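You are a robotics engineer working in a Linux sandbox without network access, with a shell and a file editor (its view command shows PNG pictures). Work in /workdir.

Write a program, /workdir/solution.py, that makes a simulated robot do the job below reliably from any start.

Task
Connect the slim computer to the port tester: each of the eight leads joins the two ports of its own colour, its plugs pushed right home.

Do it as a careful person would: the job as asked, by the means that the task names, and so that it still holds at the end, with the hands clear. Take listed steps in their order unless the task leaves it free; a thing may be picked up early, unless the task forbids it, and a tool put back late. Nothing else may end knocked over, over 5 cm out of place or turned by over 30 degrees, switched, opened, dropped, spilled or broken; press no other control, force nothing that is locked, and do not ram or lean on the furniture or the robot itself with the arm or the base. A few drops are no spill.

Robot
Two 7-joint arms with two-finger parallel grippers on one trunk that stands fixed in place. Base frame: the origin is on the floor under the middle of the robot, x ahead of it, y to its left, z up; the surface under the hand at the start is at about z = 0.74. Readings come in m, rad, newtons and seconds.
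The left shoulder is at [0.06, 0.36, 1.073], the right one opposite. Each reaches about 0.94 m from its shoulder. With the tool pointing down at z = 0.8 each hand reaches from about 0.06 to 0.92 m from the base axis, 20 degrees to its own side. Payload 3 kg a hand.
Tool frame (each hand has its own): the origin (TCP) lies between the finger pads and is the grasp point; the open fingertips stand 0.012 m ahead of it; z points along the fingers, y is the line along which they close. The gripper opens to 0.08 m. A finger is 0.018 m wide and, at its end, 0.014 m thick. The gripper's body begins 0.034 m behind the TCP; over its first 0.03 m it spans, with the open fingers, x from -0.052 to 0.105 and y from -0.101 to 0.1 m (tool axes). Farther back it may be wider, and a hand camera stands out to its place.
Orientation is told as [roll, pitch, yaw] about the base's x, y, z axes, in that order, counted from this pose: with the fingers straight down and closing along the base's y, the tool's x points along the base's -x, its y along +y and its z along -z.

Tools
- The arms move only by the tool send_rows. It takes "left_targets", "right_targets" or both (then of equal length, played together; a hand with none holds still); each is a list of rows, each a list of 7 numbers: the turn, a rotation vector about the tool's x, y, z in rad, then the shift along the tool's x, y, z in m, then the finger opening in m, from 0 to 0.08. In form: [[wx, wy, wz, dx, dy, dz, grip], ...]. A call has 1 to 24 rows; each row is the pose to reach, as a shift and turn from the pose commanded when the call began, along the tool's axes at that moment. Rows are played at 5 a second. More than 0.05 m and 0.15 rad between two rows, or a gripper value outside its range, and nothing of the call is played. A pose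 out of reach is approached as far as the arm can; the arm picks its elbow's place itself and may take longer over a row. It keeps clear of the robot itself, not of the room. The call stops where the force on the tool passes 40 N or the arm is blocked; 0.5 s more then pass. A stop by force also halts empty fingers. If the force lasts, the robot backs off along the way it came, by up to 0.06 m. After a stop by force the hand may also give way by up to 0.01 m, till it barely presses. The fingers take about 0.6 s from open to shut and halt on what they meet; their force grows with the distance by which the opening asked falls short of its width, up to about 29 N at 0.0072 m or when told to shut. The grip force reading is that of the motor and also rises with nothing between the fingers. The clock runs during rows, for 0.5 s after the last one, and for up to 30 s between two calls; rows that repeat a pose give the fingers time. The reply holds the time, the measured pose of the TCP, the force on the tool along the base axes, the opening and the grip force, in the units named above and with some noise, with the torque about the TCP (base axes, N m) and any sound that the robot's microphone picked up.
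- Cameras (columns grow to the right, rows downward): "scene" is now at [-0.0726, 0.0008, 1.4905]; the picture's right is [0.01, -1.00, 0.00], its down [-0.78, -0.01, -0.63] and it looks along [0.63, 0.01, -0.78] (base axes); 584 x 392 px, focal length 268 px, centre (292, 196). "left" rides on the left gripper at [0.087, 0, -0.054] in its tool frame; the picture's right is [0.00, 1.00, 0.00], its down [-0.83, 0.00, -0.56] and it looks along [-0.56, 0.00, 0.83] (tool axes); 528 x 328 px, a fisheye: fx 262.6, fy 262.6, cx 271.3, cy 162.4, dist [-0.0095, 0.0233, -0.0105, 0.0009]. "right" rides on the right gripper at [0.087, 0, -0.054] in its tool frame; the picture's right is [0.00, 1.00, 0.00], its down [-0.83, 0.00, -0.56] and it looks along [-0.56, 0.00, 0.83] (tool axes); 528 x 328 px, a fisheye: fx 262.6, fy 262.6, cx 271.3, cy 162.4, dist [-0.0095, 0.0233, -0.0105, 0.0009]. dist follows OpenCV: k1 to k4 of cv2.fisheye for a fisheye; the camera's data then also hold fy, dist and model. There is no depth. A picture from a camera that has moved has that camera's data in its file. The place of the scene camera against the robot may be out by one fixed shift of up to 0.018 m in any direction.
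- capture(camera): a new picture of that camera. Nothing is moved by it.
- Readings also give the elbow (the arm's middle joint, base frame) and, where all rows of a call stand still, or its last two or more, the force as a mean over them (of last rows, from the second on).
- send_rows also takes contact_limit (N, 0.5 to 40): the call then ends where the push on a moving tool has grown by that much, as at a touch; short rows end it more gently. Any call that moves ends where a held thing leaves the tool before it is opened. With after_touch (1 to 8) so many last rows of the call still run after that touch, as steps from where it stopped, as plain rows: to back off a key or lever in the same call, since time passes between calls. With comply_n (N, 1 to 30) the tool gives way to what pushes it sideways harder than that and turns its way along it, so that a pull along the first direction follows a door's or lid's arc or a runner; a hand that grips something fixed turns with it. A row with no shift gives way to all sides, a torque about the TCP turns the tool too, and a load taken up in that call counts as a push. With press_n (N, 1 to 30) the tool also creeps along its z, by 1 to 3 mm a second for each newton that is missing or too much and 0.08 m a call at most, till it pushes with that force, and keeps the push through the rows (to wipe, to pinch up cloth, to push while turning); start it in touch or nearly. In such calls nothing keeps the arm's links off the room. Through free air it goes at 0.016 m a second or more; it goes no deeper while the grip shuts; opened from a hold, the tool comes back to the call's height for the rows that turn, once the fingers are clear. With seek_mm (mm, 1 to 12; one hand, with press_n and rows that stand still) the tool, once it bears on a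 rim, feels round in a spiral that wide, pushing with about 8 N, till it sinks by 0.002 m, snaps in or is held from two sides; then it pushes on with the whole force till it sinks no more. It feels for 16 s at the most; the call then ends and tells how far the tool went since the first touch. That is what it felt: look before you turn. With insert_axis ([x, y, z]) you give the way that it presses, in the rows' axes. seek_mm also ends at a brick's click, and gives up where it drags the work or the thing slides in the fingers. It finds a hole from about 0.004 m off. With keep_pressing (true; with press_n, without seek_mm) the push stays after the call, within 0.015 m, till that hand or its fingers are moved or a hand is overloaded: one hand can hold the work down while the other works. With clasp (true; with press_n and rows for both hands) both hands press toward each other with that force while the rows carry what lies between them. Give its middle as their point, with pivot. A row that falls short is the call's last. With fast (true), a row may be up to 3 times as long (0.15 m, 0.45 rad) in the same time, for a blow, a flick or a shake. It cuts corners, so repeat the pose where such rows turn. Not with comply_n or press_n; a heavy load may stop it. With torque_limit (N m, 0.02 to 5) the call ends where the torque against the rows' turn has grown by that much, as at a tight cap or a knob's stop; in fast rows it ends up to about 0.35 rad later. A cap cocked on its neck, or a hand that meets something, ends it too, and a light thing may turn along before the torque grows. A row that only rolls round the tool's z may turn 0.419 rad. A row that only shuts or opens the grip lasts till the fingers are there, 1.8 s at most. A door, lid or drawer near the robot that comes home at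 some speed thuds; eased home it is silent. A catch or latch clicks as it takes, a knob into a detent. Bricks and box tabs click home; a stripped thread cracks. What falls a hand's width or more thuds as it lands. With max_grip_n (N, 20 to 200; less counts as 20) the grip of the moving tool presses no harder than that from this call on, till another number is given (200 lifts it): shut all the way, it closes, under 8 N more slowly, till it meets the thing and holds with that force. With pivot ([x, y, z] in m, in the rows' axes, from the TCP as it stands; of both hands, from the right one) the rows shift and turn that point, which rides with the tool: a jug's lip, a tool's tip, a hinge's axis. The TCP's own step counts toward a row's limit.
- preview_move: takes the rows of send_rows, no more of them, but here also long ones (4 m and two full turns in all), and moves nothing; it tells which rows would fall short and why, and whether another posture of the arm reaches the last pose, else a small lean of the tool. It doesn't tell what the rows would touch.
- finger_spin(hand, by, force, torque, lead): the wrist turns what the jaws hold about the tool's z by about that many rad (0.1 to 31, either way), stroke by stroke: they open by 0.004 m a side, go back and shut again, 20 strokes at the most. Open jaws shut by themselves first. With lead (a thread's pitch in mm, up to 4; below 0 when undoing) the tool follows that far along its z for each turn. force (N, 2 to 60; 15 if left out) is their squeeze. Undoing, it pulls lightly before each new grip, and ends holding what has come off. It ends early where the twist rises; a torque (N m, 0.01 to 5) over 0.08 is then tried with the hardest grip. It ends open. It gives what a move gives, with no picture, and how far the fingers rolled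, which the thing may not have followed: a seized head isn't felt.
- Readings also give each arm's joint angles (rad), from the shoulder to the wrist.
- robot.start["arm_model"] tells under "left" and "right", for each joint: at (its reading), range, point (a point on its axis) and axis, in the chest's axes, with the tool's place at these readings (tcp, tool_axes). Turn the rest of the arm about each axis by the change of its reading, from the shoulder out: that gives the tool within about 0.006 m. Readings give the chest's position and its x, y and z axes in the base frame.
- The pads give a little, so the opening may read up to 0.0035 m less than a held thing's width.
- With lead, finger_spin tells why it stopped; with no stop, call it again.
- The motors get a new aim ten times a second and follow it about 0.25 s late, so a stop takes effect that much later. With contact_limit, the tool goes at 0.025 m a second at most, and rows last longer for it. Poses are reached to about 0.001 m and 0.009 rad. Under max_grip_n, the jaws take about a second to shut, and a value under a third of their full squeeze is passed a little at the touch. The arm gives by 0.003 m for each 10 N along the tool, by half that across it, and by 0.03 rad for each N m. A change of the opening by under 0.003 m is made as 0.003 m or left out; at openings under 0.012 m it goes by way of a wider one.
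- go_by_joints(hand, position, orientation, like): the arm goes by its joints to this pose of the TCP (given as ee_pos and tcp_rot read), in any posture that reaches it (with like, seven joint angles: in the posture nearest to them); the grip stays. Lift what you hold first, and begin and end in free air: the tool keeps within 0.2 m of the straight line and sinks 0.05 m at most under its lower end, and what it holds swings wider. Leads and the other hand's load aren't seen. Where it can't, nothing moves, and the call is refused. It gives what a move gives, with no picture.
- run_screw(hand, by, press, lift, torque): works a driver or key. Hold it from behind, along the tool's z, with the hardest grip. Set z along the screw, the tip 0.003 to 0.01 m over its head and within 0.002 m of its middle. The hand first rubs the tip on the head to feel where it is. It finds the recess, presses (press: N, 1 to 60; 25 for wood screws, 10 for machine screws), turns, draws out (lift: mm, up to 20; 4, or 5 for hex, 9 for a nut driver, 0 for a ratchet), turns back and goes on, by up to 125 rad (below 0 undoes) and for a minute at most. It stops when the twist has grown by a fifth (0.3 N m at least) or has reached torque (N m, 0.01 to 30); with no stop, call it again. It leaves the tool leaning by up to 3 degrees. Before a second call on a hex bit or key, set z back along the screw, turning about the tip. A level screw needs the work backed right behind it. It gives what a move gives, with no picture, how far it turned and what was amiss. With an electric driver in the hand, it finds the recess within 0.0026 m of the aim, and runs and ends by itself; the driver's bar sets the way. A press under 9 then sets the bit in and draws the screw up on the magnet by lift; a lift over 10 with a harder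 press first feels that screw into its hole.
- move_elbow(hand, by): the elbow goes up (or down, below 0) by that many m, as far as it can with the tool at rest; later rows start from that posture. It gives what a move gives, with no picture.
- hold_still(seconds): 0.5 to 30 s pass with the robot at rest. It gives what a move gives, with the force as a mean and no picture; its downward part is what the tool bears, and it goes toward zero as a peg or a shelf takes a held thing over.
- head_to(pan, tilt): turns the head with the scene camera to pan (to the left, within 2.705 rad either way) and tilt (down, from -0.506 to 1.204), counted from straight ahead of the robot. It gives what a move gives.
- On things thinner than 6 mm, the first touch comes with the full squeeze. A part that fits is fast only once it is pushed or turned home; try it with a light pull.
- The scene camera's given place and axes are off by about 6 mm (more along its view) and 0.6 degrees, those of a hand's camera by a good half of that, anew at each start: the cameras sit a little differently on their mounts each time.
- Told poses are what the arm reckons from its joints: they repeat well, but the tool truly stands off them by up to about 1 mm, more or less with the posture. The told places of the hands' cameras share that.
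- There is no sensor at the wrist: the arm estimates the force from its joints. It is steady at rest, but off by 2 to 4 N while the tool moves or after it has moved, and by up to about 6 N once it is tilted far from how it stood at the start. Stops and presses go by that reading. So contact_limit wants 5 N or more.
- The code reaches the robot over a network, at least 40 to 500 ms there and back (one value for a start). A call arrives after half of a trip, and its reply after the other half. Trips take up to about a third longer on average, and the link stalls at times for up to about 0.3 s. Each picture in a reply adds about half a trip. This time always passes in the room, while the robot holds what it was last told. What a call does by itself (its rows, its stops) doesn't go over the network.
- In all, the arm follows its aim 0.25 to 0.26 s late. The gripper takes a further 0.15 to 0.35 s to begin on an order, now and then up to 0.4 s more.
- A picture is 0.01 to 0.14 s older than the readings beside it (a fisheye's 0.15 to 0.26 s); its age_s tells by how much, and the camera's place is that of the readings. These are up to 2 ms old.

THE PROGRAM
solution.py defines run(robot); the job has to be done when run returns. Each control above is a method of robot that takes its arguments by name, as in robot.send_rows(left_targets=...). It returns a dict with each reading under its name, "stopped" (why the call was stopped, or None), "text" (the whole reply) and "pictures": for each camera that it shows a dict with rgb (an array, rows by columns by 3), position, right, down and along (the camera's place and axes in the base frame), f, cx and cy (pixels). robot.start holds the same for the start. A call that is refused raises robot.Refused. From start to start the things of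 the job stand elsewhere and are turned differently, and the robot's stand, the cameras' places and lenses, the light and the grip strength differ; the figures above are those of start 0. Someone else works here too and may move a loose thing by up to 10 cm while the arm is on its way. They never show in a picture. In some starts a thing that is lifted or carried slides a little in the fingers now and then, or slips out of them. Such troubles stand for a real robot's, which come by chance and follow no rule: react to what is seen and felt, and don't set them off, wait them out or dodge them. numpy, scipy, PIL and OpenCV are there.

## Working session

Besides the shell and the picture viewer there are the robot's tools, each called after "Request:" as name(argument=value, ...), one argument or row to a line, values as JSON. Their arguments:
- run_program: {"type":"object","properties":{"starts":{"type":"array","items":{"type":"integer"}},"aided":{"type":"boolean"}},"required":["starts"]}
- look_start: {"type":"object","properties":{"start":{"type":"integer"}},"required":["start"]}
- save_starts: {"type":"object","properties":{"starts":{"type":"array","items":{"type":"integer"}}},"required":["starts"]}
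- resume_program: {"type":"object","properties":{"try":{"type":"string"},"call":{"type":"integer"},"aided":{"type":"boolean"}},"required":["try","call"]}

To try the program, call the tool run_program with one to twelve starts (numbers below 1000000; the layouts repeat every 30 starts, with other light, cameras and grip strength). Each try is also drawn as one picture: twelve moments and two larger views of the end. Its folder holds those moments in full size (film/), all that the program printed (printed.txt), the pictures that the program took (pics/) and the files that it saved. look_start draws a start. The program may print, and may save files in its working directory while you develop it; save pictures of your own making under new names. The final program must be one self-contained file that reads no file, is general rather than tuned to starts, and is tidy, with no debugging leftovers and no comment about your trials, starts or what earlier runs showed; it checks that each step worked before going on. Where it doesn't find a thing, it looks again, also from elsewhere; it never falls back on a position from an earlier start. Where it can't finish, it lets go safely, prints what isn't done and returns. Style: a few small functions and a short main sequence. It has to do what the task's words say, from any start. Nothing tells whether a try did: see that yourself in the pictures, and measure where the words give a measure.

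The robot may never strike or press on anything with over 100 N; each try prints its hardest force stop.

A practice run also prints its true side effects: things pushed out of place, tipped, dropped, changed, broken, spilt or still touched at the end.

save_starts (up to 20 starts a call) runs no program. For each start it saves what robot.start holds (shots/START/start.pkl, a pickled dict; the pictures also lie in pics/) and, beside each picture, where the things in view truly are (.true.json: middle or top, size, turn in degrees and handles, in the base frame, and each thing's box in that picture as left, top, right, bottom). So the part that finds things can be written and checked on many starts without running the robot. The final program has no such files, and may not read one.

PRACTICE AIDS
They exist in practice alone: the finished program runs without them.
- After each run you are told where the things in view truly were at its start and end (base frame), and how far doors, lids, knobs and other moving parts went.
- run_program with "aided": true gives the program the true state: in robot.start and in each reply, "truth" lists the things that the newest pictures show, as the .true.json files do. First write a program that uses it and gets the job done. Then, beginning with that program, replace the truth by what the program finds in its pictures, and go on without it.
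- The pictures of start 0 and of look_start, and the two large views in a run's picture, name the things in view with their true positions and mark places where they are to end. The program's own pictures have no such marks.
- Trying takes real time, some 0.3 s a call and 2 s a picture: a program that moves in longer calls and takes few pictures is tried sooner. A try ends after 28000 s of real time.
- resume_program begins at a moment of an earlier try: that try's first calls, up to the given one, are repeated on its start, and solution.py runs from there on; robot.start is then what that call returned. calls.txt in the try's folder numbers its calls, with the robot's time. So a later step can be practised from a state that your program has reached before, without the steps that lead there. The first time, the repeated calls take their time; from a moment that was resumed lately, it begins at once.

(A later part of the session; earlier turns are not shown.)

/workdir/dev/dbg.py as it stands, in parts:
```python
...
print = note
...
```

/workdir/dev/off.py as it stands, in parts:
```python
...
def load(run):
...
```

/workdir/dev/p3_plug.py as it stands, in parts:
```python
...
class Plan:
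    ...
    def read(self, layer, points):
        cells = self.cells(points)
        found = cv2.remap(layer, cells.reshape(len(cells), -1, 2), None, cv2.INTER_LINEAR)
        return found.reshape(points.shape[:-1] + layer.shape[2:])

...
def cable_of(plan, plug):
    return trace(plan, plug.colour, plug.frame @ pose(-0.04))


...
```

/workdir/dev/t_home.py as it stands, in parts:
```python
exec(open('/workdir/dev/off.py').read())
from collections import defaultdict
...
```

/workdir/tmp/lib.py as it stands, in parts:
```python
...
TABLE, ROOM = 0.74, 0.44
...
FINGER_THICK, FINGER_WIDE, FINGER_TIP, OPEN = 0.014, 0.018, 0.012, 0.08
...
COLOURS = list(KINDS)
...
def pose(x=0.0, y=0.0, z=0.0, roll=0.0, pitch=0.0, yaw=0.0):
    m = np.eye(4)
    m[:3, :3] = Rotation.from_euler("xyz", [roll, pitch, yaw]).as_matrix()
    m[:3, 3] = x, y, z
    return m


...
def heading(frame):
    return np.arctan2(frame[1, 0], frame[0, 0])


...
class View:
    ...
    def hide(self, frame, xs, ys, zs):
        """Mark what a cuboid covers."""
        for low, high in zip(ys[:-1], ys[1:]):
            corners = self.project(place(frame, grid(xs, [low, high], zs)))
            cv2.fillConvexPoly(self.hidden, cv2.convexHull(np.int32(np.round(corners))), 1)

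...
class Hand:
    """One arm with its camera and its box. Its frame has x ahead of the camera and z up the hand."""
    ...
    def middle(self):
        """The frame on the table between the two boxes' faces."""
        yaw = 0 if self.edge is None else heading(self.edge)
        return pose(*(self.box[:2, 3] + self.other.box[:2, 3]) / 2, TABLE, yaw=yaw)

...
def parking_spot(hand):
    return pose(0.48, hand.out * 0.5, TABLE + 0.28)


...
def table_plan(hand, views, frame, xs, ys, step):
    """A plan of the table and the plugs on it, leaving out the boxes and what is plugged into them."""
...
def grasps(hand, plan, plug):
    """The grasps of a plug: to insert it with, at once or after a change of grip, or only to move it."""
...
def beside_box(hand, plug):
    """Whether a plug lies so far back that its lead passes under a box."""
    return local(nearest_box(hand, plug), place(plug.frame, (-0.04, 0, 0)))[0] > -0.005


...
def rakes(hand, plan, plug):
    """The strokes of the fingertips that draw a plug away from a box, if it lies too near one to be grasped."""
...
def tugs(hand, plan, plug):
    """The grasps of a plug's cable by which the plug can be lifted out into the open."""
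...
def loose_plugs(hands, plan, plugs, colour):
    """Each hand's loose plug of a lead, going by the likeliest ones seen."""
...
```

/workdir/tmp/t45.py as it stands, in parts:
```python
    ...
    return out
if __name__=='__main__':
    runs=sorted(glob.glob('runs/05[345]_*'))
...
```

View /workdir/tmp/a.png

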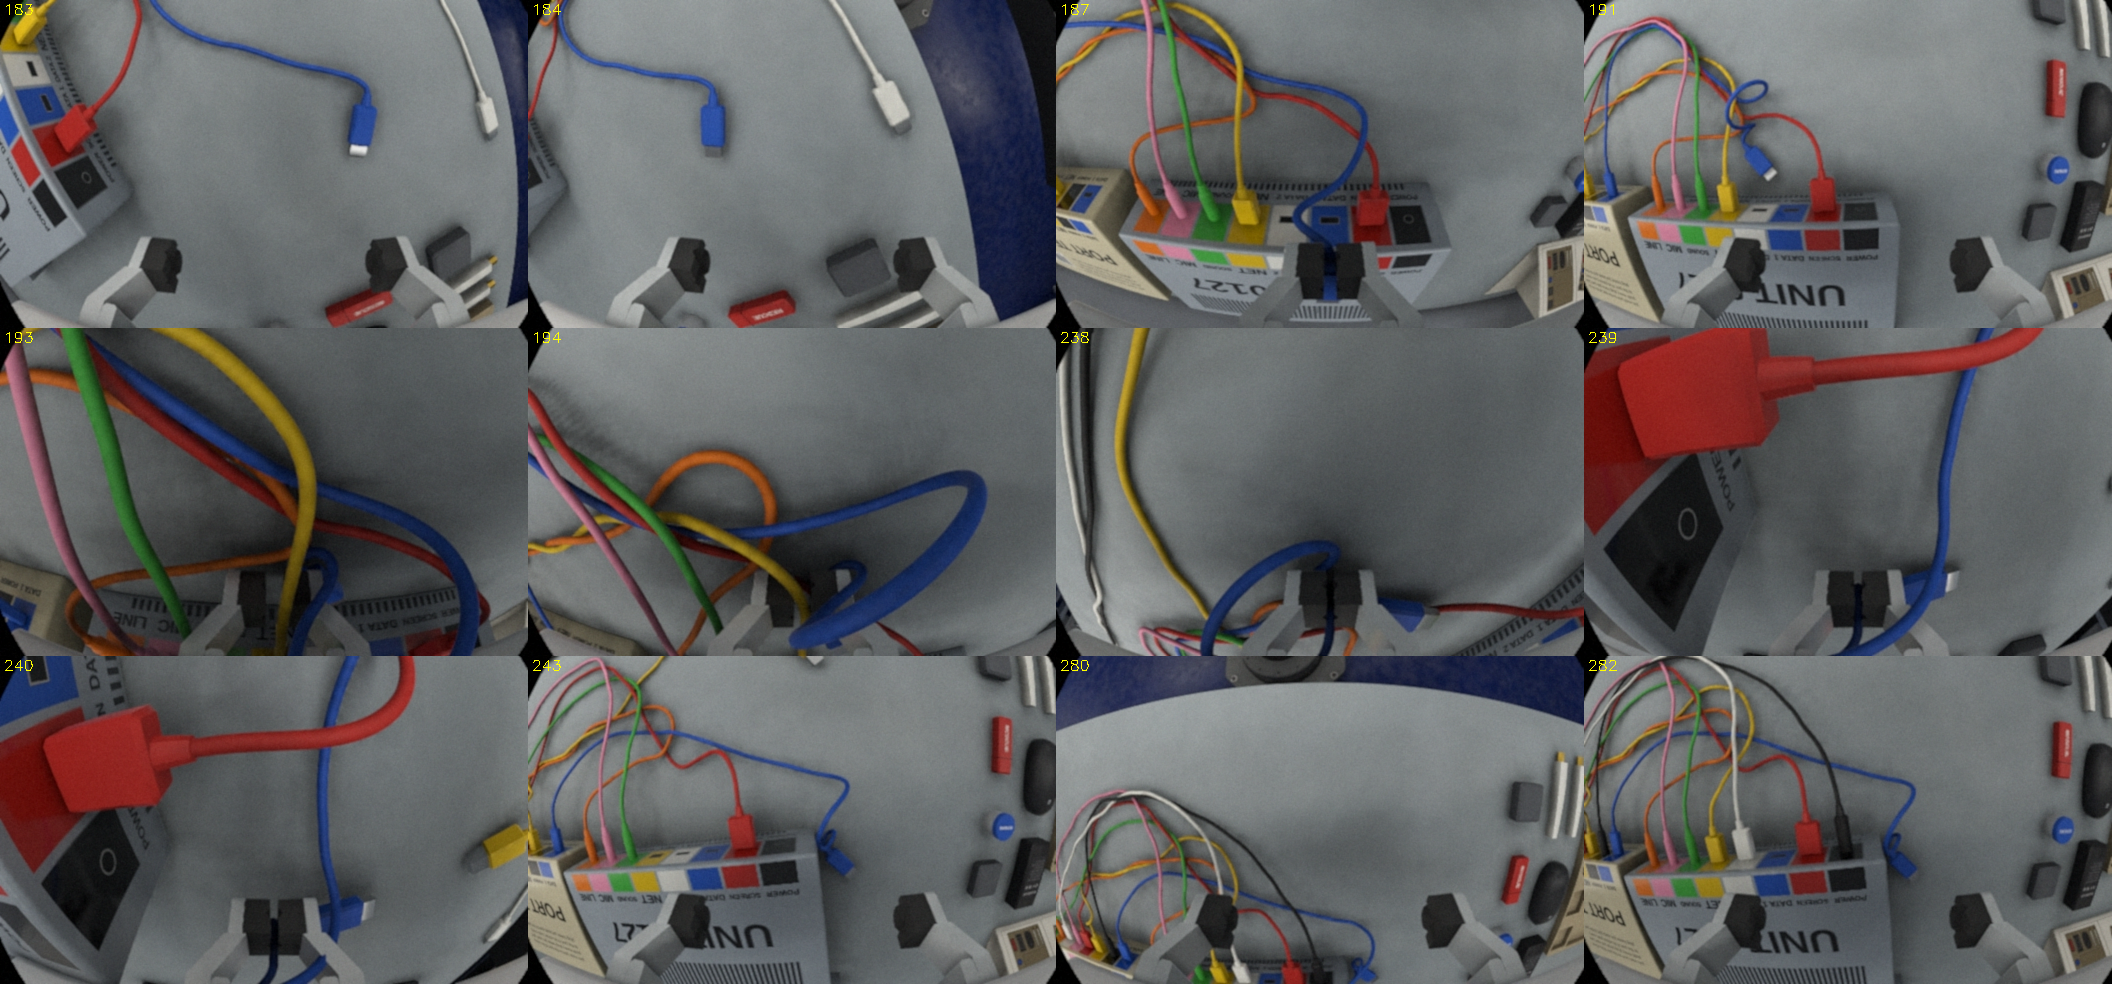

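View /workdir/tmp/b.png

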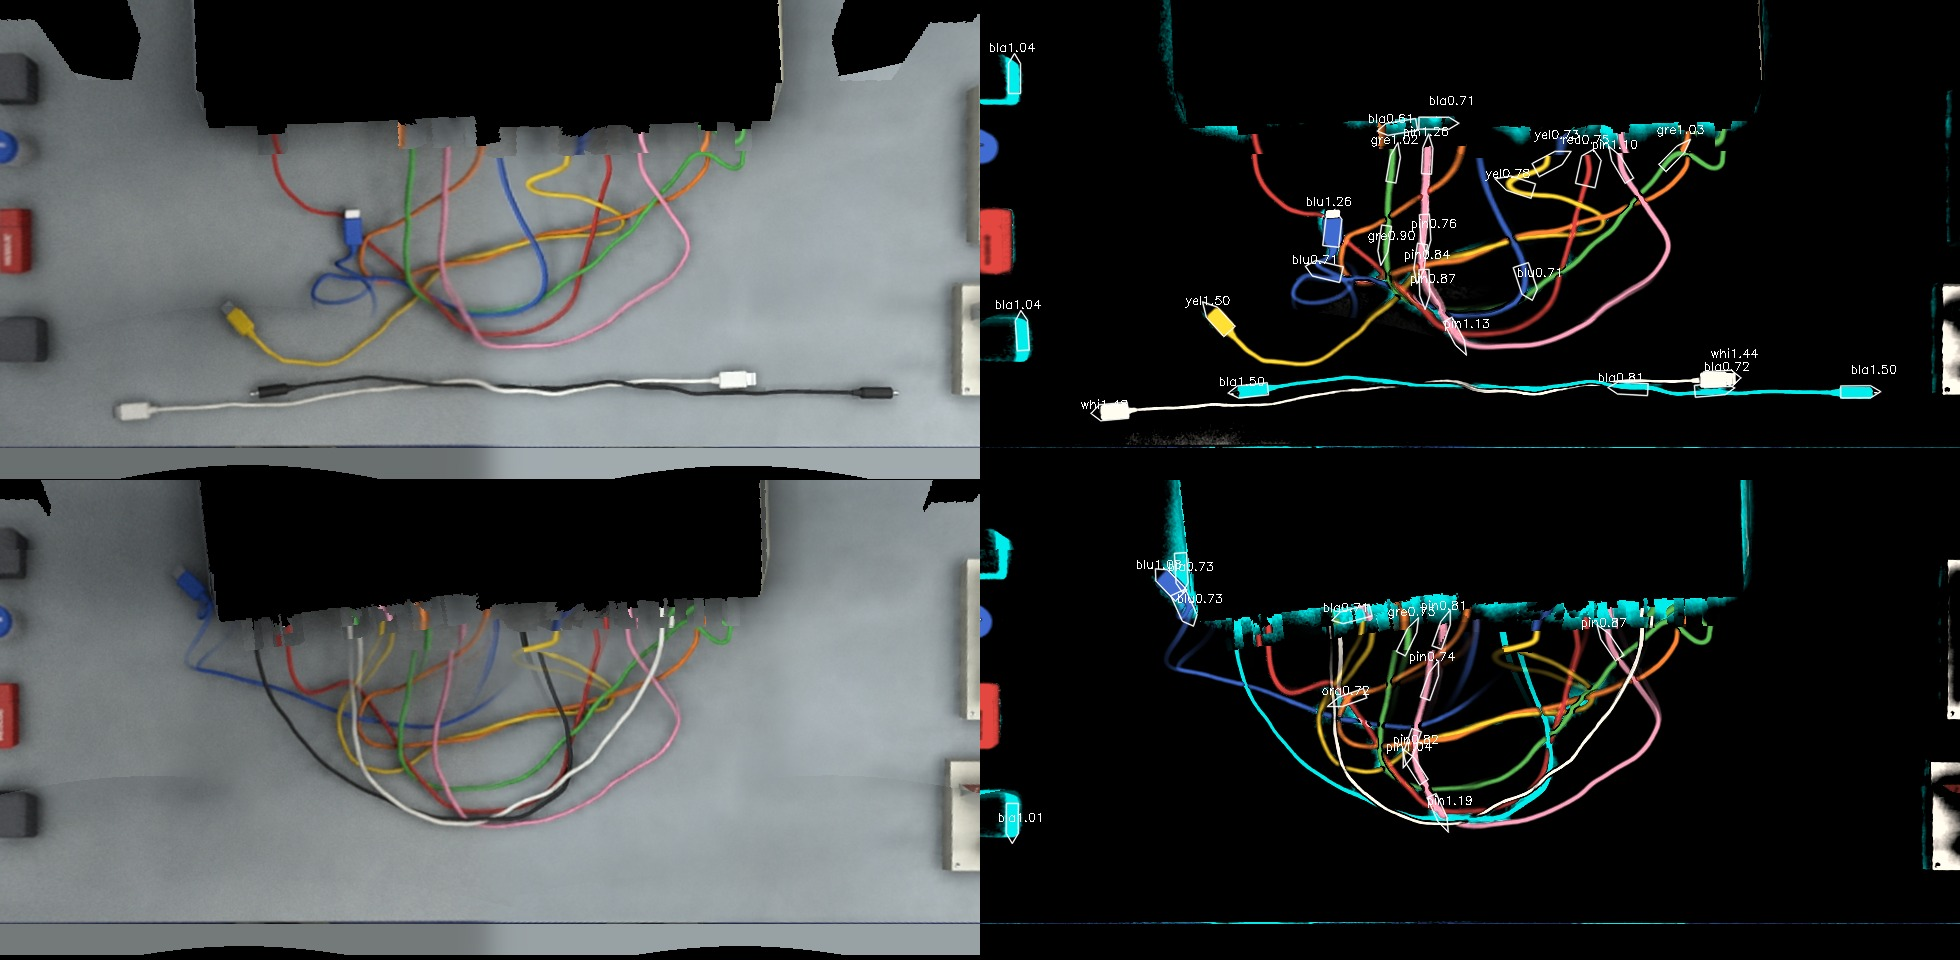

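```bash
cd /workdir; cat dev/off.py
```

```text
import sys,pickle,re,time
exec(open('/workdir/tmp/lib.py').read())
np.set_printoptions(precision=3,suppress=True,linewidth=170)
def note(*a): pass
def dump_plan(*a): pass
def load(run):
    P=pickle.load(open(f'/workdir/runs/{run}/pics.pkl','rb')); fits=[]; cps=[]
    for l in open(f'/workdir/runs/{run}/log.txt'):
        m=re.match(r'\[\d+ t=\d+ p(\d+)\] fit (\w+) ([\d.]+) \[(.*?)\] \[(.*?)\]',l)
        if m: fits.append((int(m[1])-2,Plug(m[2],pose(*map(float,m[4].split()),*map(float,m[5].split())),float(m[3]))))
        m=re.match(r'\[\d+ t=\d+ p(\d+)\] CHECKPOINT \d+ (.*)',l)
        if m: cps.append((int(m[1]),eval(m[2])))
    mounts={'left':np.array(cps[0][1][0][0]),'right':np.array(cps[0][1][1][0])}
    def view(k): p=P[str(k)]; return View(p,mounts[p['side']])
    return P,fits,cps,view
```

```bash
cd /workdir; cat > tmp/off2.py <<'E'
exec(open('/workdir/dev/off.py').read())
def setup(run,n):
    """hands and the plan of the survey that ended at picture n"""
    P,fits,cps,view=load(run)
    L=open(f'/workdir/runs/{run}/log.txt').read()
    edge=pose(*map(float,re.search(r'table edge \[(.*?)\]',L)[1].split()))
    first=max(k for k,_ in [(0,0)]+cps if k<n)
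    st=next((c for k,c in cps if k>=n),cps[-1][1]); homes=next(c for k,c in reversed(cps) if k<n)
    hands=[]
    for side,(m,b,o,_),(_,_,_,home) in zip(('left','right'),st,homes):
        h=Hand.__new__(Hand); h.side=side; h.out=1 if side=='left' else -1; h.shoulder=pose(0.06,h.out*0.36,1.073)
        h.mount,h.box,h.order,h.home=np.array(m),pose(*b),o,set(home); h.edge=edge
        h.held=h.pinned=h.lead=None; h.tries=Counter(); h.tried=[]; h.lies={}; h.aim=parking_spot(h); hands.append(h)
    hands[0].other,hands[1].other=hands[1],hands[0]
    views=[]
    for k in range(n-8,n):
        if k<first: continue
        p=P[str(k)]; v=view(k); tool=pose(*p['tcp'],*p['rot'])
        for side in (1,-1):
            span = side * (p['w'] / 2 + np.array([-0.002, FINGER_THICK + 0.003]))
            v.hide(tool, [-0.011, 0.011], span, [-FINGER_TIP - 0.002, 0.01]); v.hide(tool, [-0.011, 0.011], span + side * 0.012, [0.006, 0.04])
        views.append(v)
    plan,plugs=table_plan(hands[0],views,hands[0].middle(), (-0.36, 0.12), (-ROOM - 0.05, ROOM + 0.05), 0.001)
    return hands,plan,plugs
if __name__=='__main__':
  for n in (249,260,288):
    hands,plan,plugs=setup('059_start471',n); h=hands[0]
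    plug=loose_plugs(hands,plan,plugs,'blue')[h]
    pts,along=cable_of(plan,plug); print(n,plug.frame[:3,3],heading(plug.frame),plug.score,len(pts),along.max(),beside_box(h,plug))
    print(pts[np.argsort(along)][::max(len(pts)//12,1),:2].T, np.sort(along)[::max(len(pts)//12,1)])
    for w in [*grasps(h,plan,plug),*rakes(h,plan,plug),*tugs(h,plan,plug)]: print(w.deed,round(w.cost,2),w.frame[:3,3],round(heading(w.frame),2))
    like=plan.like[...,COLOURS.index('blue')]; cv2.imwrite(f'tmp/l{n}.png',np.uint8(np.dstack([like,cv2.blur(like,(3,3))>0.3,plan.thick[...,2]])*255)[::-1,::-1][:330,100:600])
  cv2.imwrite('tmp/a.png',np.hstack([cv2.imread(f'tmp/l{n}.png') for n in (249,260,288)]))
E
python3 tmp/off2.py
```

```text
249 [0.687 0.217 0.744] 0.77 1.1197994947433472 202 0.4384595271560415 True
[[ 0.658  0.618  0.594  0.585  0.579  0.57   0.558  0.552  0.54   0.54   0.552  0.597  0.63 ]
 [ 0.189  0.199  0.193  0.166  0.136  0.106  0.082  0.055  0.007 -0.047 -0.077 -0.092 -0.098]] [0.    0.042 0.066 0.093 0.124 0.155 0.181 0.209 0.258 0.313 0.345 0.393 0.426]
260 [0.687 0.218 0.744] 0.83 1.0542383193969727 180 0.43449560949318944 True
[[ 0.66   0.594  0.588  0.579  0.573  0.561  0.552  0.543  0.537  0.549  0.591  0.618]
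 [ 0.188  0.196  0.175  0.148  0.118  0.091  0.064  0.022 -0.029 -0.068 -0.089 -0.095]] [0.    0.067 0.08  0.108 0.138 0.168 0.196 0.239 0.29  0.331 0.382 0.41 ]
288 [0.688 0.217 0.744] 0.77 1.0779980421066284 174 0.43665389101095464 True
[[ 0.659  0.598  0.589  0.583  0.577  0.565  0.556  0.544  0.538  0.541  0.556  0.601  0.628]
 [ 0.189  0.199  0.181  0.157  0.124  0.1    0.076  0.034 -0.017 -0.053 -0.08  -0.092 -0.098]] [0.    0.063 0.077 0.101 0.134 0.16  0.186 0.23  0.281 0.317 0.347 0.394 0.422]
```

View /workdir/tmp/a.png

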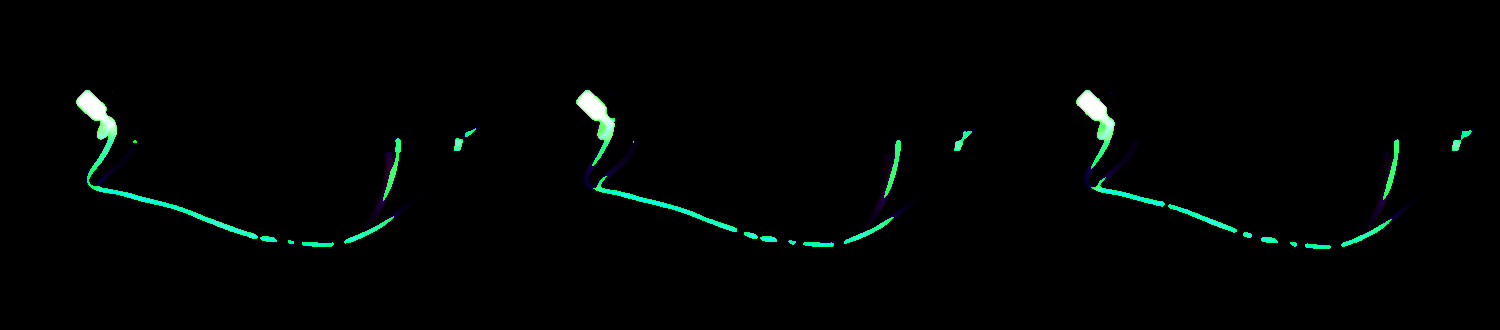

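```bash
cd /workdir; python3 - <<'E'
import glob,re
from collections import Counter
C=Counter()
for f in sorted(glob.glob('runs/05[0-59]_*/log.txt')):
    L=open(f).read().splitlines(); deed={}; 
    for i,l in enumerate(L):
        m=re.search(r'\] took (\w+) (\w+) ([\d.]+)',l)
        if not m or not 0.0045<float(m[3])<0.007: continue
        out='none'
        for k in L[i+1:]:
            if 'CHECKPOINT' in k: break
            if f'took {m[1]}' in k: out='regrip'; break
            if f'({m[1]} hand): the held thing left' in k: out='left'; break
            if f'pushed {m[1]}' in k:
                out='snap' if 'snap' in k else 'nosnap'
                if out=='snap': break
        C[round(float(m[3])*5000)/5000,out]+=1
        if out=='left': print(f,l[:110])
for k in sorted(C): print(k,C[k])
E
grep -h -A1 "JOB.* tug " runs/05[0-59]_*/log.txt | grep -c JOB; grep -H "\] tug " runs/05[0-59]_*/log.txt | cut -c6-220
```

```text
runs/050_start271/log.txt [73 t=114 p28] took left green 0.0059 [ 0.0369  0.0042  0.0023 -0.497 ] [-0.1 -0.1  1.3]
runs/051_start288/log.txt [550 t=1224 p119] took left black 0.0059 [ 0.0395 -0.008  -0.002   0.002 ] [ 1.2 -0.9 -0.5]
runs/051_start295/log.txt [252 t=533 p73] took left yellow 0.0056 [ 0.0355 -0.0096  0.003   0.005 ] [-1.3 -1.2  0.3]
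runs/052_start316/log.txt [269 t=639 p89] took left green 0.0056 [ 0.0355 -0.0136 -0.0047  0.1211] [ 0.2 -0.1 -0.6]
runs/059_start471/log.txt [748 t=1528 p185] took left blue 0.005 [ 0.0374 -0.0142 -0.0071  0.102 ] [-1.8  0.  -0.5]
(0.0048, 'none') 1
(0.0048, 'snap') 3
(0.005, 'left') 1
(0.005, 'none') 1
(0.005, 'regrip') 3
(0.005, 'snap') 4
(0.0052, 'none') 1
(0.0052, 'regrip') 2
(0.0052, 'snap') 31
(0.0054, 'none') 1
(0.0054, 'snap') 13
(0.0056, 'left') 2
(0.0056, 'none') 9
(0.0056, 'regrip') 4
(0.0056, 'snap') 91
(0.0058, 'none') 4
(0.0058, 'regrip') 1
(0.0058, 'snap') 45
(0.006, 'left') 2
(0.006, 'none') 10
(0.006, 'nosnap') 1
(0.006, 'snap') 95
(0.0062, 'none') 6
(0.0062, 'regrip') 1
(0.0062, 'snap') 17
(0.0064, 'snap') 3
30
050_start275/log.txt:[579 t=1336 p151]   end red right 1.17 [-0.193 -0.151 -0.393] tug 3.78
050_start275/log.txt:[601 t=1390 p157]   end red right 1.17 [-0.187 -0.157 -0.513] tug 4.26
050_start275/log.txt:[606 t=1410 p157] tug 0.003 [-1.5  1.9 -0.4  2.   2.  -3.6] [0.3747 0.1257 0.753  0.     0.     4.1538] [ 0.5022 -0.1161  0.74    0.      0.     -1.5708] -0.25999999999999995
050_start275/log.txt:[633 t=1502 p167]   end pink right 1.5 [-0.223 -0.304 -1.683] tug 2.82
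050_start275/log.txt:[708 t=1662 p181]   end pink right 1.5 [-0.223 -0.304 -1.743] tug 2.82
050_start275/log.txt:[862 t=2025 p214]   end red right 1.23 [-0.131 -0.285 -0.423] tug 3.46
051_start284/log.txt:[295 t=662 p80] tug 0.0024 [-0.3 -1.5  3.2 -2.  -2.   2.7] [ 0.4461 -0.1286  0.753   0.      0.     -1.1247] [ 0.4768 -0.1241  0.74    0.      0.     -1.5708] -0.06
051_start284/log.txt:[315 t=728 p86] tug 0.0021 [ 0.8  0.3  1.2  0.   0.  -5.8] [ 0.4728 -0.0664  0.753   0.      0.     -0.4012] [ 0.3465 -0.114   0.74    0.      0.     -1.5708] -0.07
051_start289/log.txt:[328 t=705 p116]   end pink left 1.5 [-0.208  0.175  1.54 ] tug 2.82
051_start294/log.txt:[281 t=696 p86] tug 0.0019 [-1.1  0.6  1.8 -0.   7.   0.1] [ 0.5278 -0.0971  0.753   0.      0.     -1.1071] [ 0.5401 -0.1227  0.74    0.      0.     -1.5708] -0.06
051_start294/log.txt:[346 t=875 p104] tug 0.0024 [ 2.5  2.2 -0.7  0.  -2.   0. ] [ 0.5355 -0.1022  0.753   0.      0.     -1.249 ] [ 0.54   -0.1327  0.74    0.      0.     -1.5708] -0.06
051_start294/log.txt:[365 t=936 p110] tug 0.0024 [-1.8 -1.3  2.3 -7.   4.   1.1] [ 0.5249 -0.0826  0.753   0.      0.     -1.0041] [ 0.5399 -0.1126  0.74    0.      0.     -1.5708] -0.06
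051_start294/log.txt:[430 t=1119 p128] tug 0.003 [ 0.8  1.1  1.8 -5.   3.  -2.7] [ 0.5336 -0.0935  0.753   0.      0.     -1.1563] [ 0.5399 -0.1324  0.74    0.      0.     -1.5708] -0.07
051_start294/log.txt:[450 t=1183 p134] tug 0.0024 [  0.8  -0.6  -0.7 -11.   -2.    5. ] [ 0.5324 -0.0903  0.753   0.      0.     -1.249 ] [ 0.5399 -0.1228  0.74    0.      0.     -1.5708] -0.06
051_start294/log.txt:[469 t=1245 p140] tug 0.003 [ 0.6 -0.   2.9 -5.   2.  -2.3] [ 0.5265 -0.0691  0.753   0.      0.     -1.1247] [ 0.54   -0.2026  0.74    0.      0.     -1.5708] -0.06
051_start295/log.txt:[49 t=70 p22]   end pink left 1.5 [-0.228  0.221  1.57 ] tug 2.66
051_start295/log.txt:[70 t=120 p30]   end pink left 1.49 [-0.227  0.221  1.54 ] tug 2.74
051_start295/log.txt:[94 t=183 p37]   end pink left 1.5 [-0.228  0.221  1.54 ] tug 2.66
051_start295/log.txt:[112 t=232 p43]   end pink left 1.49 [-0.229  0.221  1.54 ] tug 2.66
051_start295/log.txt:[133 t=278 p51]   end pink left 1.47 [-0.227  0.222  1.48 ] tug 2.66
051_start295/log.txt:[202 t=431 p61]   end pink left 1.49 [-0.228  0.222  1.54 ] tug 2.66
051_start295/log.txt:[480 t=1088 p115]   end yellow left 1.48 [-0.188  0.201  1.34 ] tug 3.66
051_start295/log.txt:[774 t=1682 p161]   end black left 1.5 [-0.293  0.317  1.57 ] tug 2.98
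052_start305/log.txt:[256 t=533 p84] tug 0.0028 [-0.5  1.8  2.1 -2.   5.  -0.2] [0.4888 0.103  0.753  0.     0.     4.3394] [ 0.3461 -0.1163  0.74    0.      0.     -1.5708] -0.24999999999999997
052_start305/log.txt:[524 t=1176 p141]   end green left 1.49 [-0.202  0.285  1.46 ] tug 2.9
052_start305/log.txt:[555 t=1242 p149]   end green left 1.49 [-0.202  0.286  1.46 ] tug 2.9
052_start305/log.txt:[630 t=1398 p159]   end green left 1.47 [-0.202  0.286  1.46 ] tug 2.9
052_start305/log.txt:[782 t=1715 p179]   end green right 1.49 [-0.266 -0.293 -1.223] tug 2.74
052_start316/log.txt:[322 t=757 p100]   end green left 0 [0.006 0.102 1.581] tug 3.14
052_start316/log.txt:[326 t=772 p100] tug 0.0027 [-0.   0.1 -0.1 -0.   2.   2.7] [ 0.7495  0.1197  0.753   0.      0.     -0.2187] [0.559  0.2087 0.74   0.     0.     1.5708] -0.12
052_start319/log.txt:[424 t=1076 p101]   end blue left 1.19 [-0.141  0.257  1.49 ] tug 2.74
052_start319/log.txt:[424 t=1076 p101]   end pink left 1.26 [-0.008 -0.149  0.12 ] tug 2.9
052_start319/log.txt:[428 t=1092 p101] tug 0.0 [ 1.4  0.2  2.6 -3.8 -5.4  2.9] [ 0.6468 -0.1904  0.7543 -0.0551 -0.0238  0.4108] [0.5231 0.1992 0.74   0.     0.     1.5708] -0.09
052_start319/log.txt:[471 t=1236 p120]   end pink right 0 [-0.225  0.001 -1.565] tug 6.66
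052_start319/log.txt:[534 t=1420 p138]   end pink left 1.5 [-0.085  0.4    1.86 ] tug 3.46
052_start319/log.txt:[538 t=1437 p138] tug 0.0027 [-0.3 -0.2 -0.3  2.   2.   2.4] [0.6725 0.3187 0.753  0.     0.     1.6296] [0.683  0.3792 0.74   0.     0.     1.5708] -0.06
052_start319/log.txt:[654 t=1707 p167]   end pink left 0 [-0.198  0.519  1.649] tug 9.62
052_start319/log.txt:[1013 t=2588 p227]   end pink left 0 [-0.258  0.492  1.65 ] tug 4.5
052_start319/log.txt:[1182 t=2993 p278]   end pink left 0 [-0.309  0.159  1.651] tug 4.26
052_start319/log.txt:[1279 t=3245 p320]   end pink right 1.01 [-0.172 -0.044  0.23 ] tug 3.22
052_start319/log.txt:[1283 t=3260 p320] tug 0.0027 [ 0.3  2.   3.2  2.  -0.  -3. ] [ 0.4978 -0.0219  0.753   0.      0.     -0.    ] [ 0.7032 -0.4209  0.74    0.      0.     -1.5708] -0.13
052_start319/log.txt:[1304 t=3336 p326]   end pink left 1.48 [-0.039 -0.325  0.63 ] tug 17.86
052_start322/log.txt:[71 t=105 p34]   end white right 0 [-0.294 -0.317 -1.57 ] tug 4.14
052_start322/log.txt:[104 t=196 p45]   end white right 0 [-0.294 -0.314 -1.57 ] tug 4.22
052_start322/log.txt:[131 t=257 p57]   end white right 0 [-0.294 -0.314 -1.57 ] tug 4.22
052_start322/log.txt:[159 t=324 p67]   end white right 0 [-0.291 -0.314 -1.57 ] tug 4.14
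052_start322/log.txt:[182 t=377 p77]   end white right 0 [-0.291 -0.314 -1.57 ] tug 4.14
052_start322/log.txt:[258 t=534 p91]   end white right 0 [-0.294 -0.314 -1.57 ] tug 4.22
052_start322/log.txt:[288 t=602 p102]   end white right 0 [-0.294 -0.314 -1.57 ] tug 4.22
052_start322/log.txt:[362 t=759 p116]   end white right 0 [-0.294 -0.314 -1.57 ] tug 4.22
052_start322/log.txt:[444 t=927 p132]   end white right 0 [-0.267 -0.272 -1.571] tug 3.74
052_start322/log.txt:[513 t=1076 p146]   end white right 0 [-0.291 -0.314 -1.571] tug 4.22
052_start322/log.txt:[583 t=1230 p160]   end white right 0 [-0.267 -0.272 -1.571] tug 2.9
052_start322/log.txt:[659 t=1393 p174]   end white right 0 [-0.273 -0.275 -1.571] tug 2.98
052_start326/log.txt:[55 t=95 p26]   end white right 1.44 [-0.241 -0.241 -1.543] tug 2.9
052_start326/log.txt:[55 t=95 p26]   end pink left 0 [-0.158  0.252  1.537] tug 4.14
052_start326/log.txt:[195 t=454 p80]   end pink left 0 [-0.158  0.252  1.538] tug 4.14
052_start326/log.txt:[271 t=633 p94]   end pink left 0 [-0.158  0.252  1.537] tug 4.14
052_start326/log.txt:[340 t=810 p108]   end pink left 0 [-0.158  0.252  1.537] tug 4.14
052_start326/log.txt:[414 t=991 p122]   end pink left 0 [-0.158  0.252  1.537] tug 4.14
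052_start326/log.txt:[482 t=1164 p132]   end white right 1.43 [-0.243 -0.24  -1.593] tug 2.9
053_start331/log.txt:[242 t=555 p60] tug 0.0027 [ 0.   0.   0.3 -2.  -2.   0.6] [ 0.6323 -0.0327  0.753   0.      0.     -1.4056] [ 0.518  -0.1373  0.74    0.      0.     -1.5708] -0.13
053_start334/log.txt:[300 t=705 p100]   end green right 0 [-0.126 -0.239 -1.571] tug 4.06
053_start337/log.txt:[407 t=973 p93]   end blue right 1.48 [-0.154 -0.333 -2.023] tug 2.82
053_start349/log.txt:[182 t=387 p62] tug 0.0 [-0.8 -0.6  4.7  1.   1.   2.7] [0.6149 0.0871 0.753  0.     0.     2.0183] [0.5153 0.2422 0.74   0.     0.     1.5708] -0.13999999999999999
053_start349/log.txt:[525 t=1079 p135]   end green left 1.5 [-0.13   0.248  1.63 ] tug 4.46
053_start349/log.txt:[599 t=1224 p146]   end green left 1.5 [-0.13   0.248  1.63 ] tug 3.71
053_start349/log.txt:[668 t=1339 p164]   end green left 1.5 [-0.13   0.247  1.66 ] tug 4.06
053_start349/log.txt:[672 t=1354 p164] tug 0.0032 [-0.9 -2.2  0.8 -5.  -0.   5.7] [0.6252 0.1507 0.753  0.     0.     1.9513] [0.5254 0.2716 0.74   0.     0.     1.5708] -0.07999999999999999
054_start340/log.txt:[72 t=118 p30]   end orange right 1.32 [-0.159 -0.261 -1.593] tug 4.86
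054_start340/log.txt:[106 t=200 p41]   end orange right 1.44 [-0.16  -0.261 -1.653] tug 4.86
054_start340/log.txt:[127 t=238 p51]   end orange right 1.44 [-0.16  -0.261 -1.653] tug 4.86
054_start340/log.txt:[314 t=593 p76]   end red right 1.44 [-0.176 -0.269 -1.573] tug 2.82
054_start340/log.txt:[586 t=1156 p115]   end red left 1.44 [-0.16   0.363  1.6  ] tug 2.82
054_start343/log.txt:[140 t=288 p50]   end yellow right 1.49 [-0.139 -0.298 -1.623] tug 2.66
054_start346/log.txt:[105 t=180 p44]   end green left 1.5 [-0.041  0.395  1.57 ] tug 2.66
054_start346/log.txt:[109 t=195 p44] tug 0.0029 [-0.1 -0.5  0.1 -2.  -3.  -3.3] [0.7766 0.3555 0.753  0.     0.     1.6053] [0.7703 0.3902 0.74   0.     0.     1.5708] -0.06
054_start346/log.txt:[204 t=471 p72] tug 0.0026 [-0.5  0.  -1.1 -3.  -0.   0.9] [ 0.6411  0.1844  0.753   0.      0.     -0.1419] [0.6001 0.2604 0.74   0.     0.     1.5708] -0.06
054_start346/log.txt:[558 t=1245 p149]   end blue left 1.5 [ 0.006  0.393 -0.343] tug 2.98
054_start346/log.txt:[562 t=1260 p149] tug 0.0032 [-0.6  0.1  0.4 -2.  -2.  -3.6] [0.7309 0.4245 0.753  0.     0.     1.4576] [0.7002 0.3599 0.74   0.     0.     1.5708] -0.1
054_start346/log.txt:[595 t=1346 p161]   end blue left 1.36 [-0.174  0.3   -0.623] tug 5.87
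054_start346/log.txt:[599 t=1361 p161] tug 0.0032 [ 0.  -0.6  0.4  2.   2.   1.7] [0.6652 0.1561 0.753  0.     0.     1.8063] [0.7752 0.38   0.74   0.     0.     1.5708] -0.23999999999999996
054_start346/log.txt:[624 t=1416 p172]   end green left 1.42 [-0.189  0.222 -2.683] tug 3.62
054_start346/log.txt:[648 t=1453 p185]   end green left 1.45 [-0.19   0.222 -2.683] tug 3.62
055_start352/log.txt:[71 t=110 p34]   end white right 0 [-0.291 -0.311 -1.567] tug 4.14
055_start352/log.txt:[105 t=205 p45]   end white right 0 [-0.288 -0.308 -1.566] tug 4.14
055_start352/log.txt:[134 t=268 p57]   end white right 0 [-0.288 -0.308 -1.567] tug 4.14
055_start352/log.txt:[162 t=331 p69]   end white right 0 [-0.288 -0.311 -1.567] tug 4.14
055_start352/log.txt:[192 t=402 p79]   end white right 0 [-0.288 -0.311 -1.567] tug 4.14
055_start352/log.txt:[217 t=457 p89]   end white right 0 [-0.288 -0.311 -1.566] tug 4.14
055_start352/log.txt:[247 t=524 p99]   end white right 0 [-0.291 -0.308 -1.566] tug 4.14
055_start352/log.txt:[400 t=849 p127]   end white right 0 [-0.288 -0.308 -1.568] tug 4.14
055_start352/log.txt:[478 t=1020 p141]   end white right 0 [-0.291 -0.308 -1.569] tug 4.14
055_start352/log.txt:[555 t=1184 p155]   end white right 0 [-0.288 -0.311 -1.568] tug 4.14
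055_start352/log.txt:[629 t=1349 p169]   end white right 0 [-0.285 -0.311 -1.568] tug 3.38
055_start352/log.txt:[709 t=1519 p183]   end white right 0 [-0.285 -0.311 -1.568] tug 3.38
055_start353/log.txt:[250 t=579 p69]   end yellow right 1.45 [-0.137 -0.34  -1.573] tug 2.98
055_start353/log.txt:[274 t=640 p75]   end yellow right 1.46 [-0.137 -0.34  -1.573] tug 2.9
055_start353/log.txt:[380 t=895 p88]   end blue right 1.48 [-0.124 -0.364 -1.943] tug 2.66
055_start353/log.txt:[405 t=950 p95]   end blue right 1.45 [-0.124 -0.364 -1.943] tug 2.66
055_start353/log.txt:[445 t=1038 p102]   end blue right 1.48 [-0.124 -0.364 -1.973] tug 2.66
055_start353/log.txt:[449 t=1054 p102] tug 0.0027 [-0.6 -2.3 -0.5 -0.   3.   5.5] [ 0.561  -0.1846  0.753   0.      0.     -1.8925] [ 0.6224 -0.2364  0.74    0.      0.     -1.5708] -0.06
055_start354/log.txt:[73 t=132 p28]   end orange right 1.5 [-0.088 -0.258 -1.483] tug 2.82
055_start355/log.txt:[49 t=75 p22]   end pink left 1.49 [-0.228  0.221  1.54 ] tug 2.66
055_start355/log.txt:[72 t=128 p30]   end pink left 1.48 [-0.227  0.222  1.54 ] tug 2.66
055_start355/log.txt:[97 t=193 p37]   end pink left 1.5 [-0.23   0.223  1.57 ] tug 2.74
055_start355/log.txt:[116 t=243 p43]   end pink left 1.5 [-0.232  0.223  1.66 ] tug 2.74
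055_start355/log.txt:[155 t=349 p53]   end pink left 1.5 [-0.231  0.221  1.6  ] tug 2.74
055_start355/log.txt:[177 t=404 p59]   end pink left 1.5 [-0.231  0.221  1.6  ] tug 2.82
055_start355/log.txt:[249 t=561 p69]   end pink left 1.5 [-0.23   0.221  1.6  ] tug 2.74
055_start356/log.txt:[55 t=94 p26]   end pink left 0 [-0.158  0.252  1.538] tug 4.14
055_start356/log.txt:[84 t=169 p36]   end pink left 0 [-0.158  0.252  1.539] tug 4.14
055_start356/log.txt:[113 t=236 p48]   end pink left 0 [-0.158  0.252  1.539] tug 4.14
055_start356/log.txt:[897 t=2098 p186]   end white left 1.43 [-0.191  0.241  1.29 ] tug 2.66
055_start356/log.txt:[901 t=2114 p186] tug 0.0 [-0.6  0.8  0.2 -2.   0.  -1.9] [0.5519 0.144  0.753  0.     0.     0.9129] [0.6272 0.2202 0.74   0.     0.     1.5708] -0.06
055_start356/log.txt:[937 t=2214 p198]   end white left 1.33 [-0.196  0.233  1.43 ] tug 3.46
055_start356/log.txt:[941 t=2230 p198] tug 0.0033 [ 1.4 -1.3  0.7  2.   4.   2.6] [0.5543 0.1346 0.753  0.     0.     0.8803] [0.6272 0.2201 0.74   0.     0.     1.5708] -0.06
055_start358/log.txt:[90 t=201 p36]   end yellow left 1.41 [-0.166  0.284  1.6  ] tug 2.74
055_start358/log.txt:[231 t=563 p56]   end yellow left 1.44 [-0.166  0.284  1.57 ] tug 2.74
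059_start391/log.txt:[528 t=1074 p149]   end white right 0 [-0.264  0.16  -1.574] tug 3.9
059_start391/log.txt:[675 t=1315 p166]   end white right 0 [-0.267  0.16  -1.574] tug 4.1
059_start391/log.txt:[771 t=1534 p186]   end white right 1.47 [-0.132 -0.14   0.14 ] tug 2.9
059_start391/log.txt:[775 t=1547 p186] tug 0.0023 [ 1.1 -0.1  0.1  0.   0.   3.7] [ 0.5455 -0.0792  0.753   0.      0.     -0.1067] [ 0.5975 -0.1915  0.74    0.      0.     -1.5708] -0.09
059_start391/log.txt:[976 t=1984 p223]   end white left 1.14 [-0.174  0.136  1.46 ] tug 3.74
059_start391/log.txt:[980 t=1999 p223] tug 0.0027 [ 0.4 -0.1  2.9  7.  -2.   0.4] [ 0.5664  0.1571  0.753   0.      0.     -0.7474] [0.5977 0.2987 0.74   0.     0.     1.5708] -0.07
059_start391/log.txt:[1004 t=2055 p233]   end white left 1.29 [-0.17   0.148  2.   ] tug 3.7
059_start391/log.txt:[1008 t=2069 p233] tug 0.0 [ 0.9  1.   2.6  7.  -3.  -1.5] [ 0.5689  0.2012  0.753   0.      0.     -0.5145] [0.5922 0.3087 0.74   0.     0.     1.5708] -0.09
059_start409/log.txt:[531 t=1229 p111]   end blue left 1.49 [-0.142  0.265  1.57 ] tug 4.08
059_start412/log.txt:[71 t=99 p34]   end white right 0 [-0.27  -0.275 -1.569] tug 3.66
059_start412/log.txt:[105 t=189 p45]   end white right 0 [-0.294 -0.314 -1.568] tug 4.22
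059_start412/log.txt:[133 t=246 p57]   end white right 0 [-0.267 -0.272 -1.569] tug 3.68
059_start412/log.txt:[157 t=296 p67]   end white right 0 [-0.294 -0.314 -1.569] tug 4.22
059_start412/log.txt:[186 t=360 p77]   end white right 0 [-0.294 -0.314 -1.569] tug 4.22
059_start412/log.txt:[266 t=516 p91]   end white right 0 [-0.294 -0.314 -1.569] tug 4.22
059_start412/log.txt:[297 t=581 p102]   end white right 0 [-0.258 -0.161 -1.57 ] tug 4.31
059_start412/log.txt:[375 t=734 p116]   end white right 0 [-0.258 -0.161 -1.57 ] tug 4.18
059_start412/log.txt:[458 t=898 p132]   end white right 0 [-0.258 -0.158 -1.569] tug 4.09
059_start412/log.txt:[532 t=1051 p146]   end white right 0 [-0.294 -0.314 -1.57 ] tug 4.22
059_start412/log.txt:[607 t=1204 p160]   end white right 0 [-0.27  -0.275 -1.57 ] tug 2.98
059_start412/log.txt:[687 t=1366 p174]   end white right 0 [-0.291 -0.314 -1.569] tug 3.38
059_start416/log.txt:[55 t=76 p26]   end pink left 0 [-0.158  0.252  1.537] tug 4.14
059_start416/log.txt:[85 t=142 p36]   end pink left 0 [-0.158  0.252  1.537] tug 4.14
059_start416/log.txt:[114 t=199 p48]   end pink left 0 [-0.158  0.252  1.537] tug 4.14
059_start416/log.txt:[143 t=259 p58]   end pink left 0 [-0.158  0.252  1.537] tug 4.14
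059_start416/log.txt:[172 t=318 p70]   end pink left 0 [-0.158  0.252  1.537] tug 4.14
059_start416/log.txt:[243 t=475 p84]   end pink left 0 [-0.158  0.252  1.537] tug 4.14
059_start416/log.txt:[264 t=516 p94]   end pink left 0 [-0.158  0.252  1.538] tug 4.14
059_start416/log.txt:[297 t=587 p104]   end pink left 0 [-0.158  0.252  1.537] tug 4.14
059_start416/log.txt:[375 t=745 p118]   end pink left 0 [-0.158  0.252  1.537] tug 5.1
059_start416/log.txt:[452 t=908 p132]   end pink left 0 [-0.158  0.252  1.537] tug 4.78
059_start471/log.txt:[858 t=1754 p222]   end blue left 0.84 [-0.094  0.145  0.23 ] tug 2.98
059_start471/log.txt:[863 t=1771 p222] tug 0.0 [ 0.3  2.   3.1  5.  -5.   6.4] [ 0.4811  0.0576  0.753   0.      0.     -0.8934] [0.508  0.2494 0.74   0.     0.     1.5708] -0.1
059_start471/log.txt:[881 t=1811 p232]   end yellow left 1.31 [-0.017  0.133 -0.083] tug 2.66
059_start471/log.txt:[885 t=1825 p232] tug 0.0032 [ 0.6 -0.3 -0.4 -2.   5.  -0. ] [0.5916 0.055  0.753  0.     0.     0.037 ] [0.4931 0.1895 0.74   0.     0.     1.5708] -0.06
059_start471/log.txt:[903 t=1879 p238]   end blue left 1.26 [-0.099  0.136 -0.113] tug 3.46
059_start471/log.txt:[907 t=1893 p238] tug 0.0029 [ 1.6 -0.9  3.3 -5.  -0.   1.8] [ 0.5155  0.0725  0.753   0.      0.     -0.9828] [0.6229 0.2793 0.74   0.     0.     1.5708] -0.06
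```

```bash
cd /workdir/dev; ls; wc -l p*.py; cat mk.sh final.sh
```

```text
arm.py
base.py
chk.sh
dbg.py
e1.py
e2.py
e3.py
e4.py
e5.py
e6.py
e7.py
e8.py
e9.py
ecommon.py
ed.py
exp.py
final.sh
hov.py
j.sh
jobs.py
lg.sh
mk.sh
motion.py
mplans.py
off.py
p1_core.py
p2_box.py
p3_plug.py
p4_hand.py
p5_look.py
p6_ways.py
p7_handle.py
p8_main.py
plans.py
res.sh
seatlib.py
seats.py
sheet.py
t_box.py
t_cal.py
t_edge.py
t_fit.py
t_front.py
t_gap.py
t_held.py
t_home.py
t_hue.py
t_insp.py
t_lay.py
t_order.py
t_plan.py
t_plugs.py
t_seat2.py
t_side.py
t_sides.py
t_spot.py
t_strip.py
t_study.py
t_survey.py
t_top.py
t_z.py
v0.py
x1.py
x2.py
x3.py
x4.py
x5.py
x6.py
x7.py
xres.sh
zoom.py
  189 p1_core.py
  116 p2_box.py
  247 p3_plug.py
  237 p4_hand.py
  113 p5_look.py
  175 p6_ways.py
  348 p7_handle.py
  201 p8_main.py
   13 plans.py
 1639 total
#!/bin/bash
cd /workdir
out=""
for f in dev/p[0-9]_*.py; do [ -n "$out" ] && out+=$'\n\n\n'; out+="$(cat $f)"; done
echo "$out" > tmp/lib.py
cp tmp/lib.py solution.py
[ -n "$1" ] && cat dev/$1.py >> solution.py
cat dev/dbg.py >> solution.py
python3 -m py_compile solution.py
#!/bin/bash
cd /workdir
dev/mk.sh e7
grep -v '# dbg$' tmp/lib.py > solution.py
python3 -m py_compile solution.py; python3 -m pyflakes solution.py 2>/dev/null; grep -n -E "note\(|dbg|SCENES|checkpoint|dump_plan" solution.py; wc -l solution.py
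```

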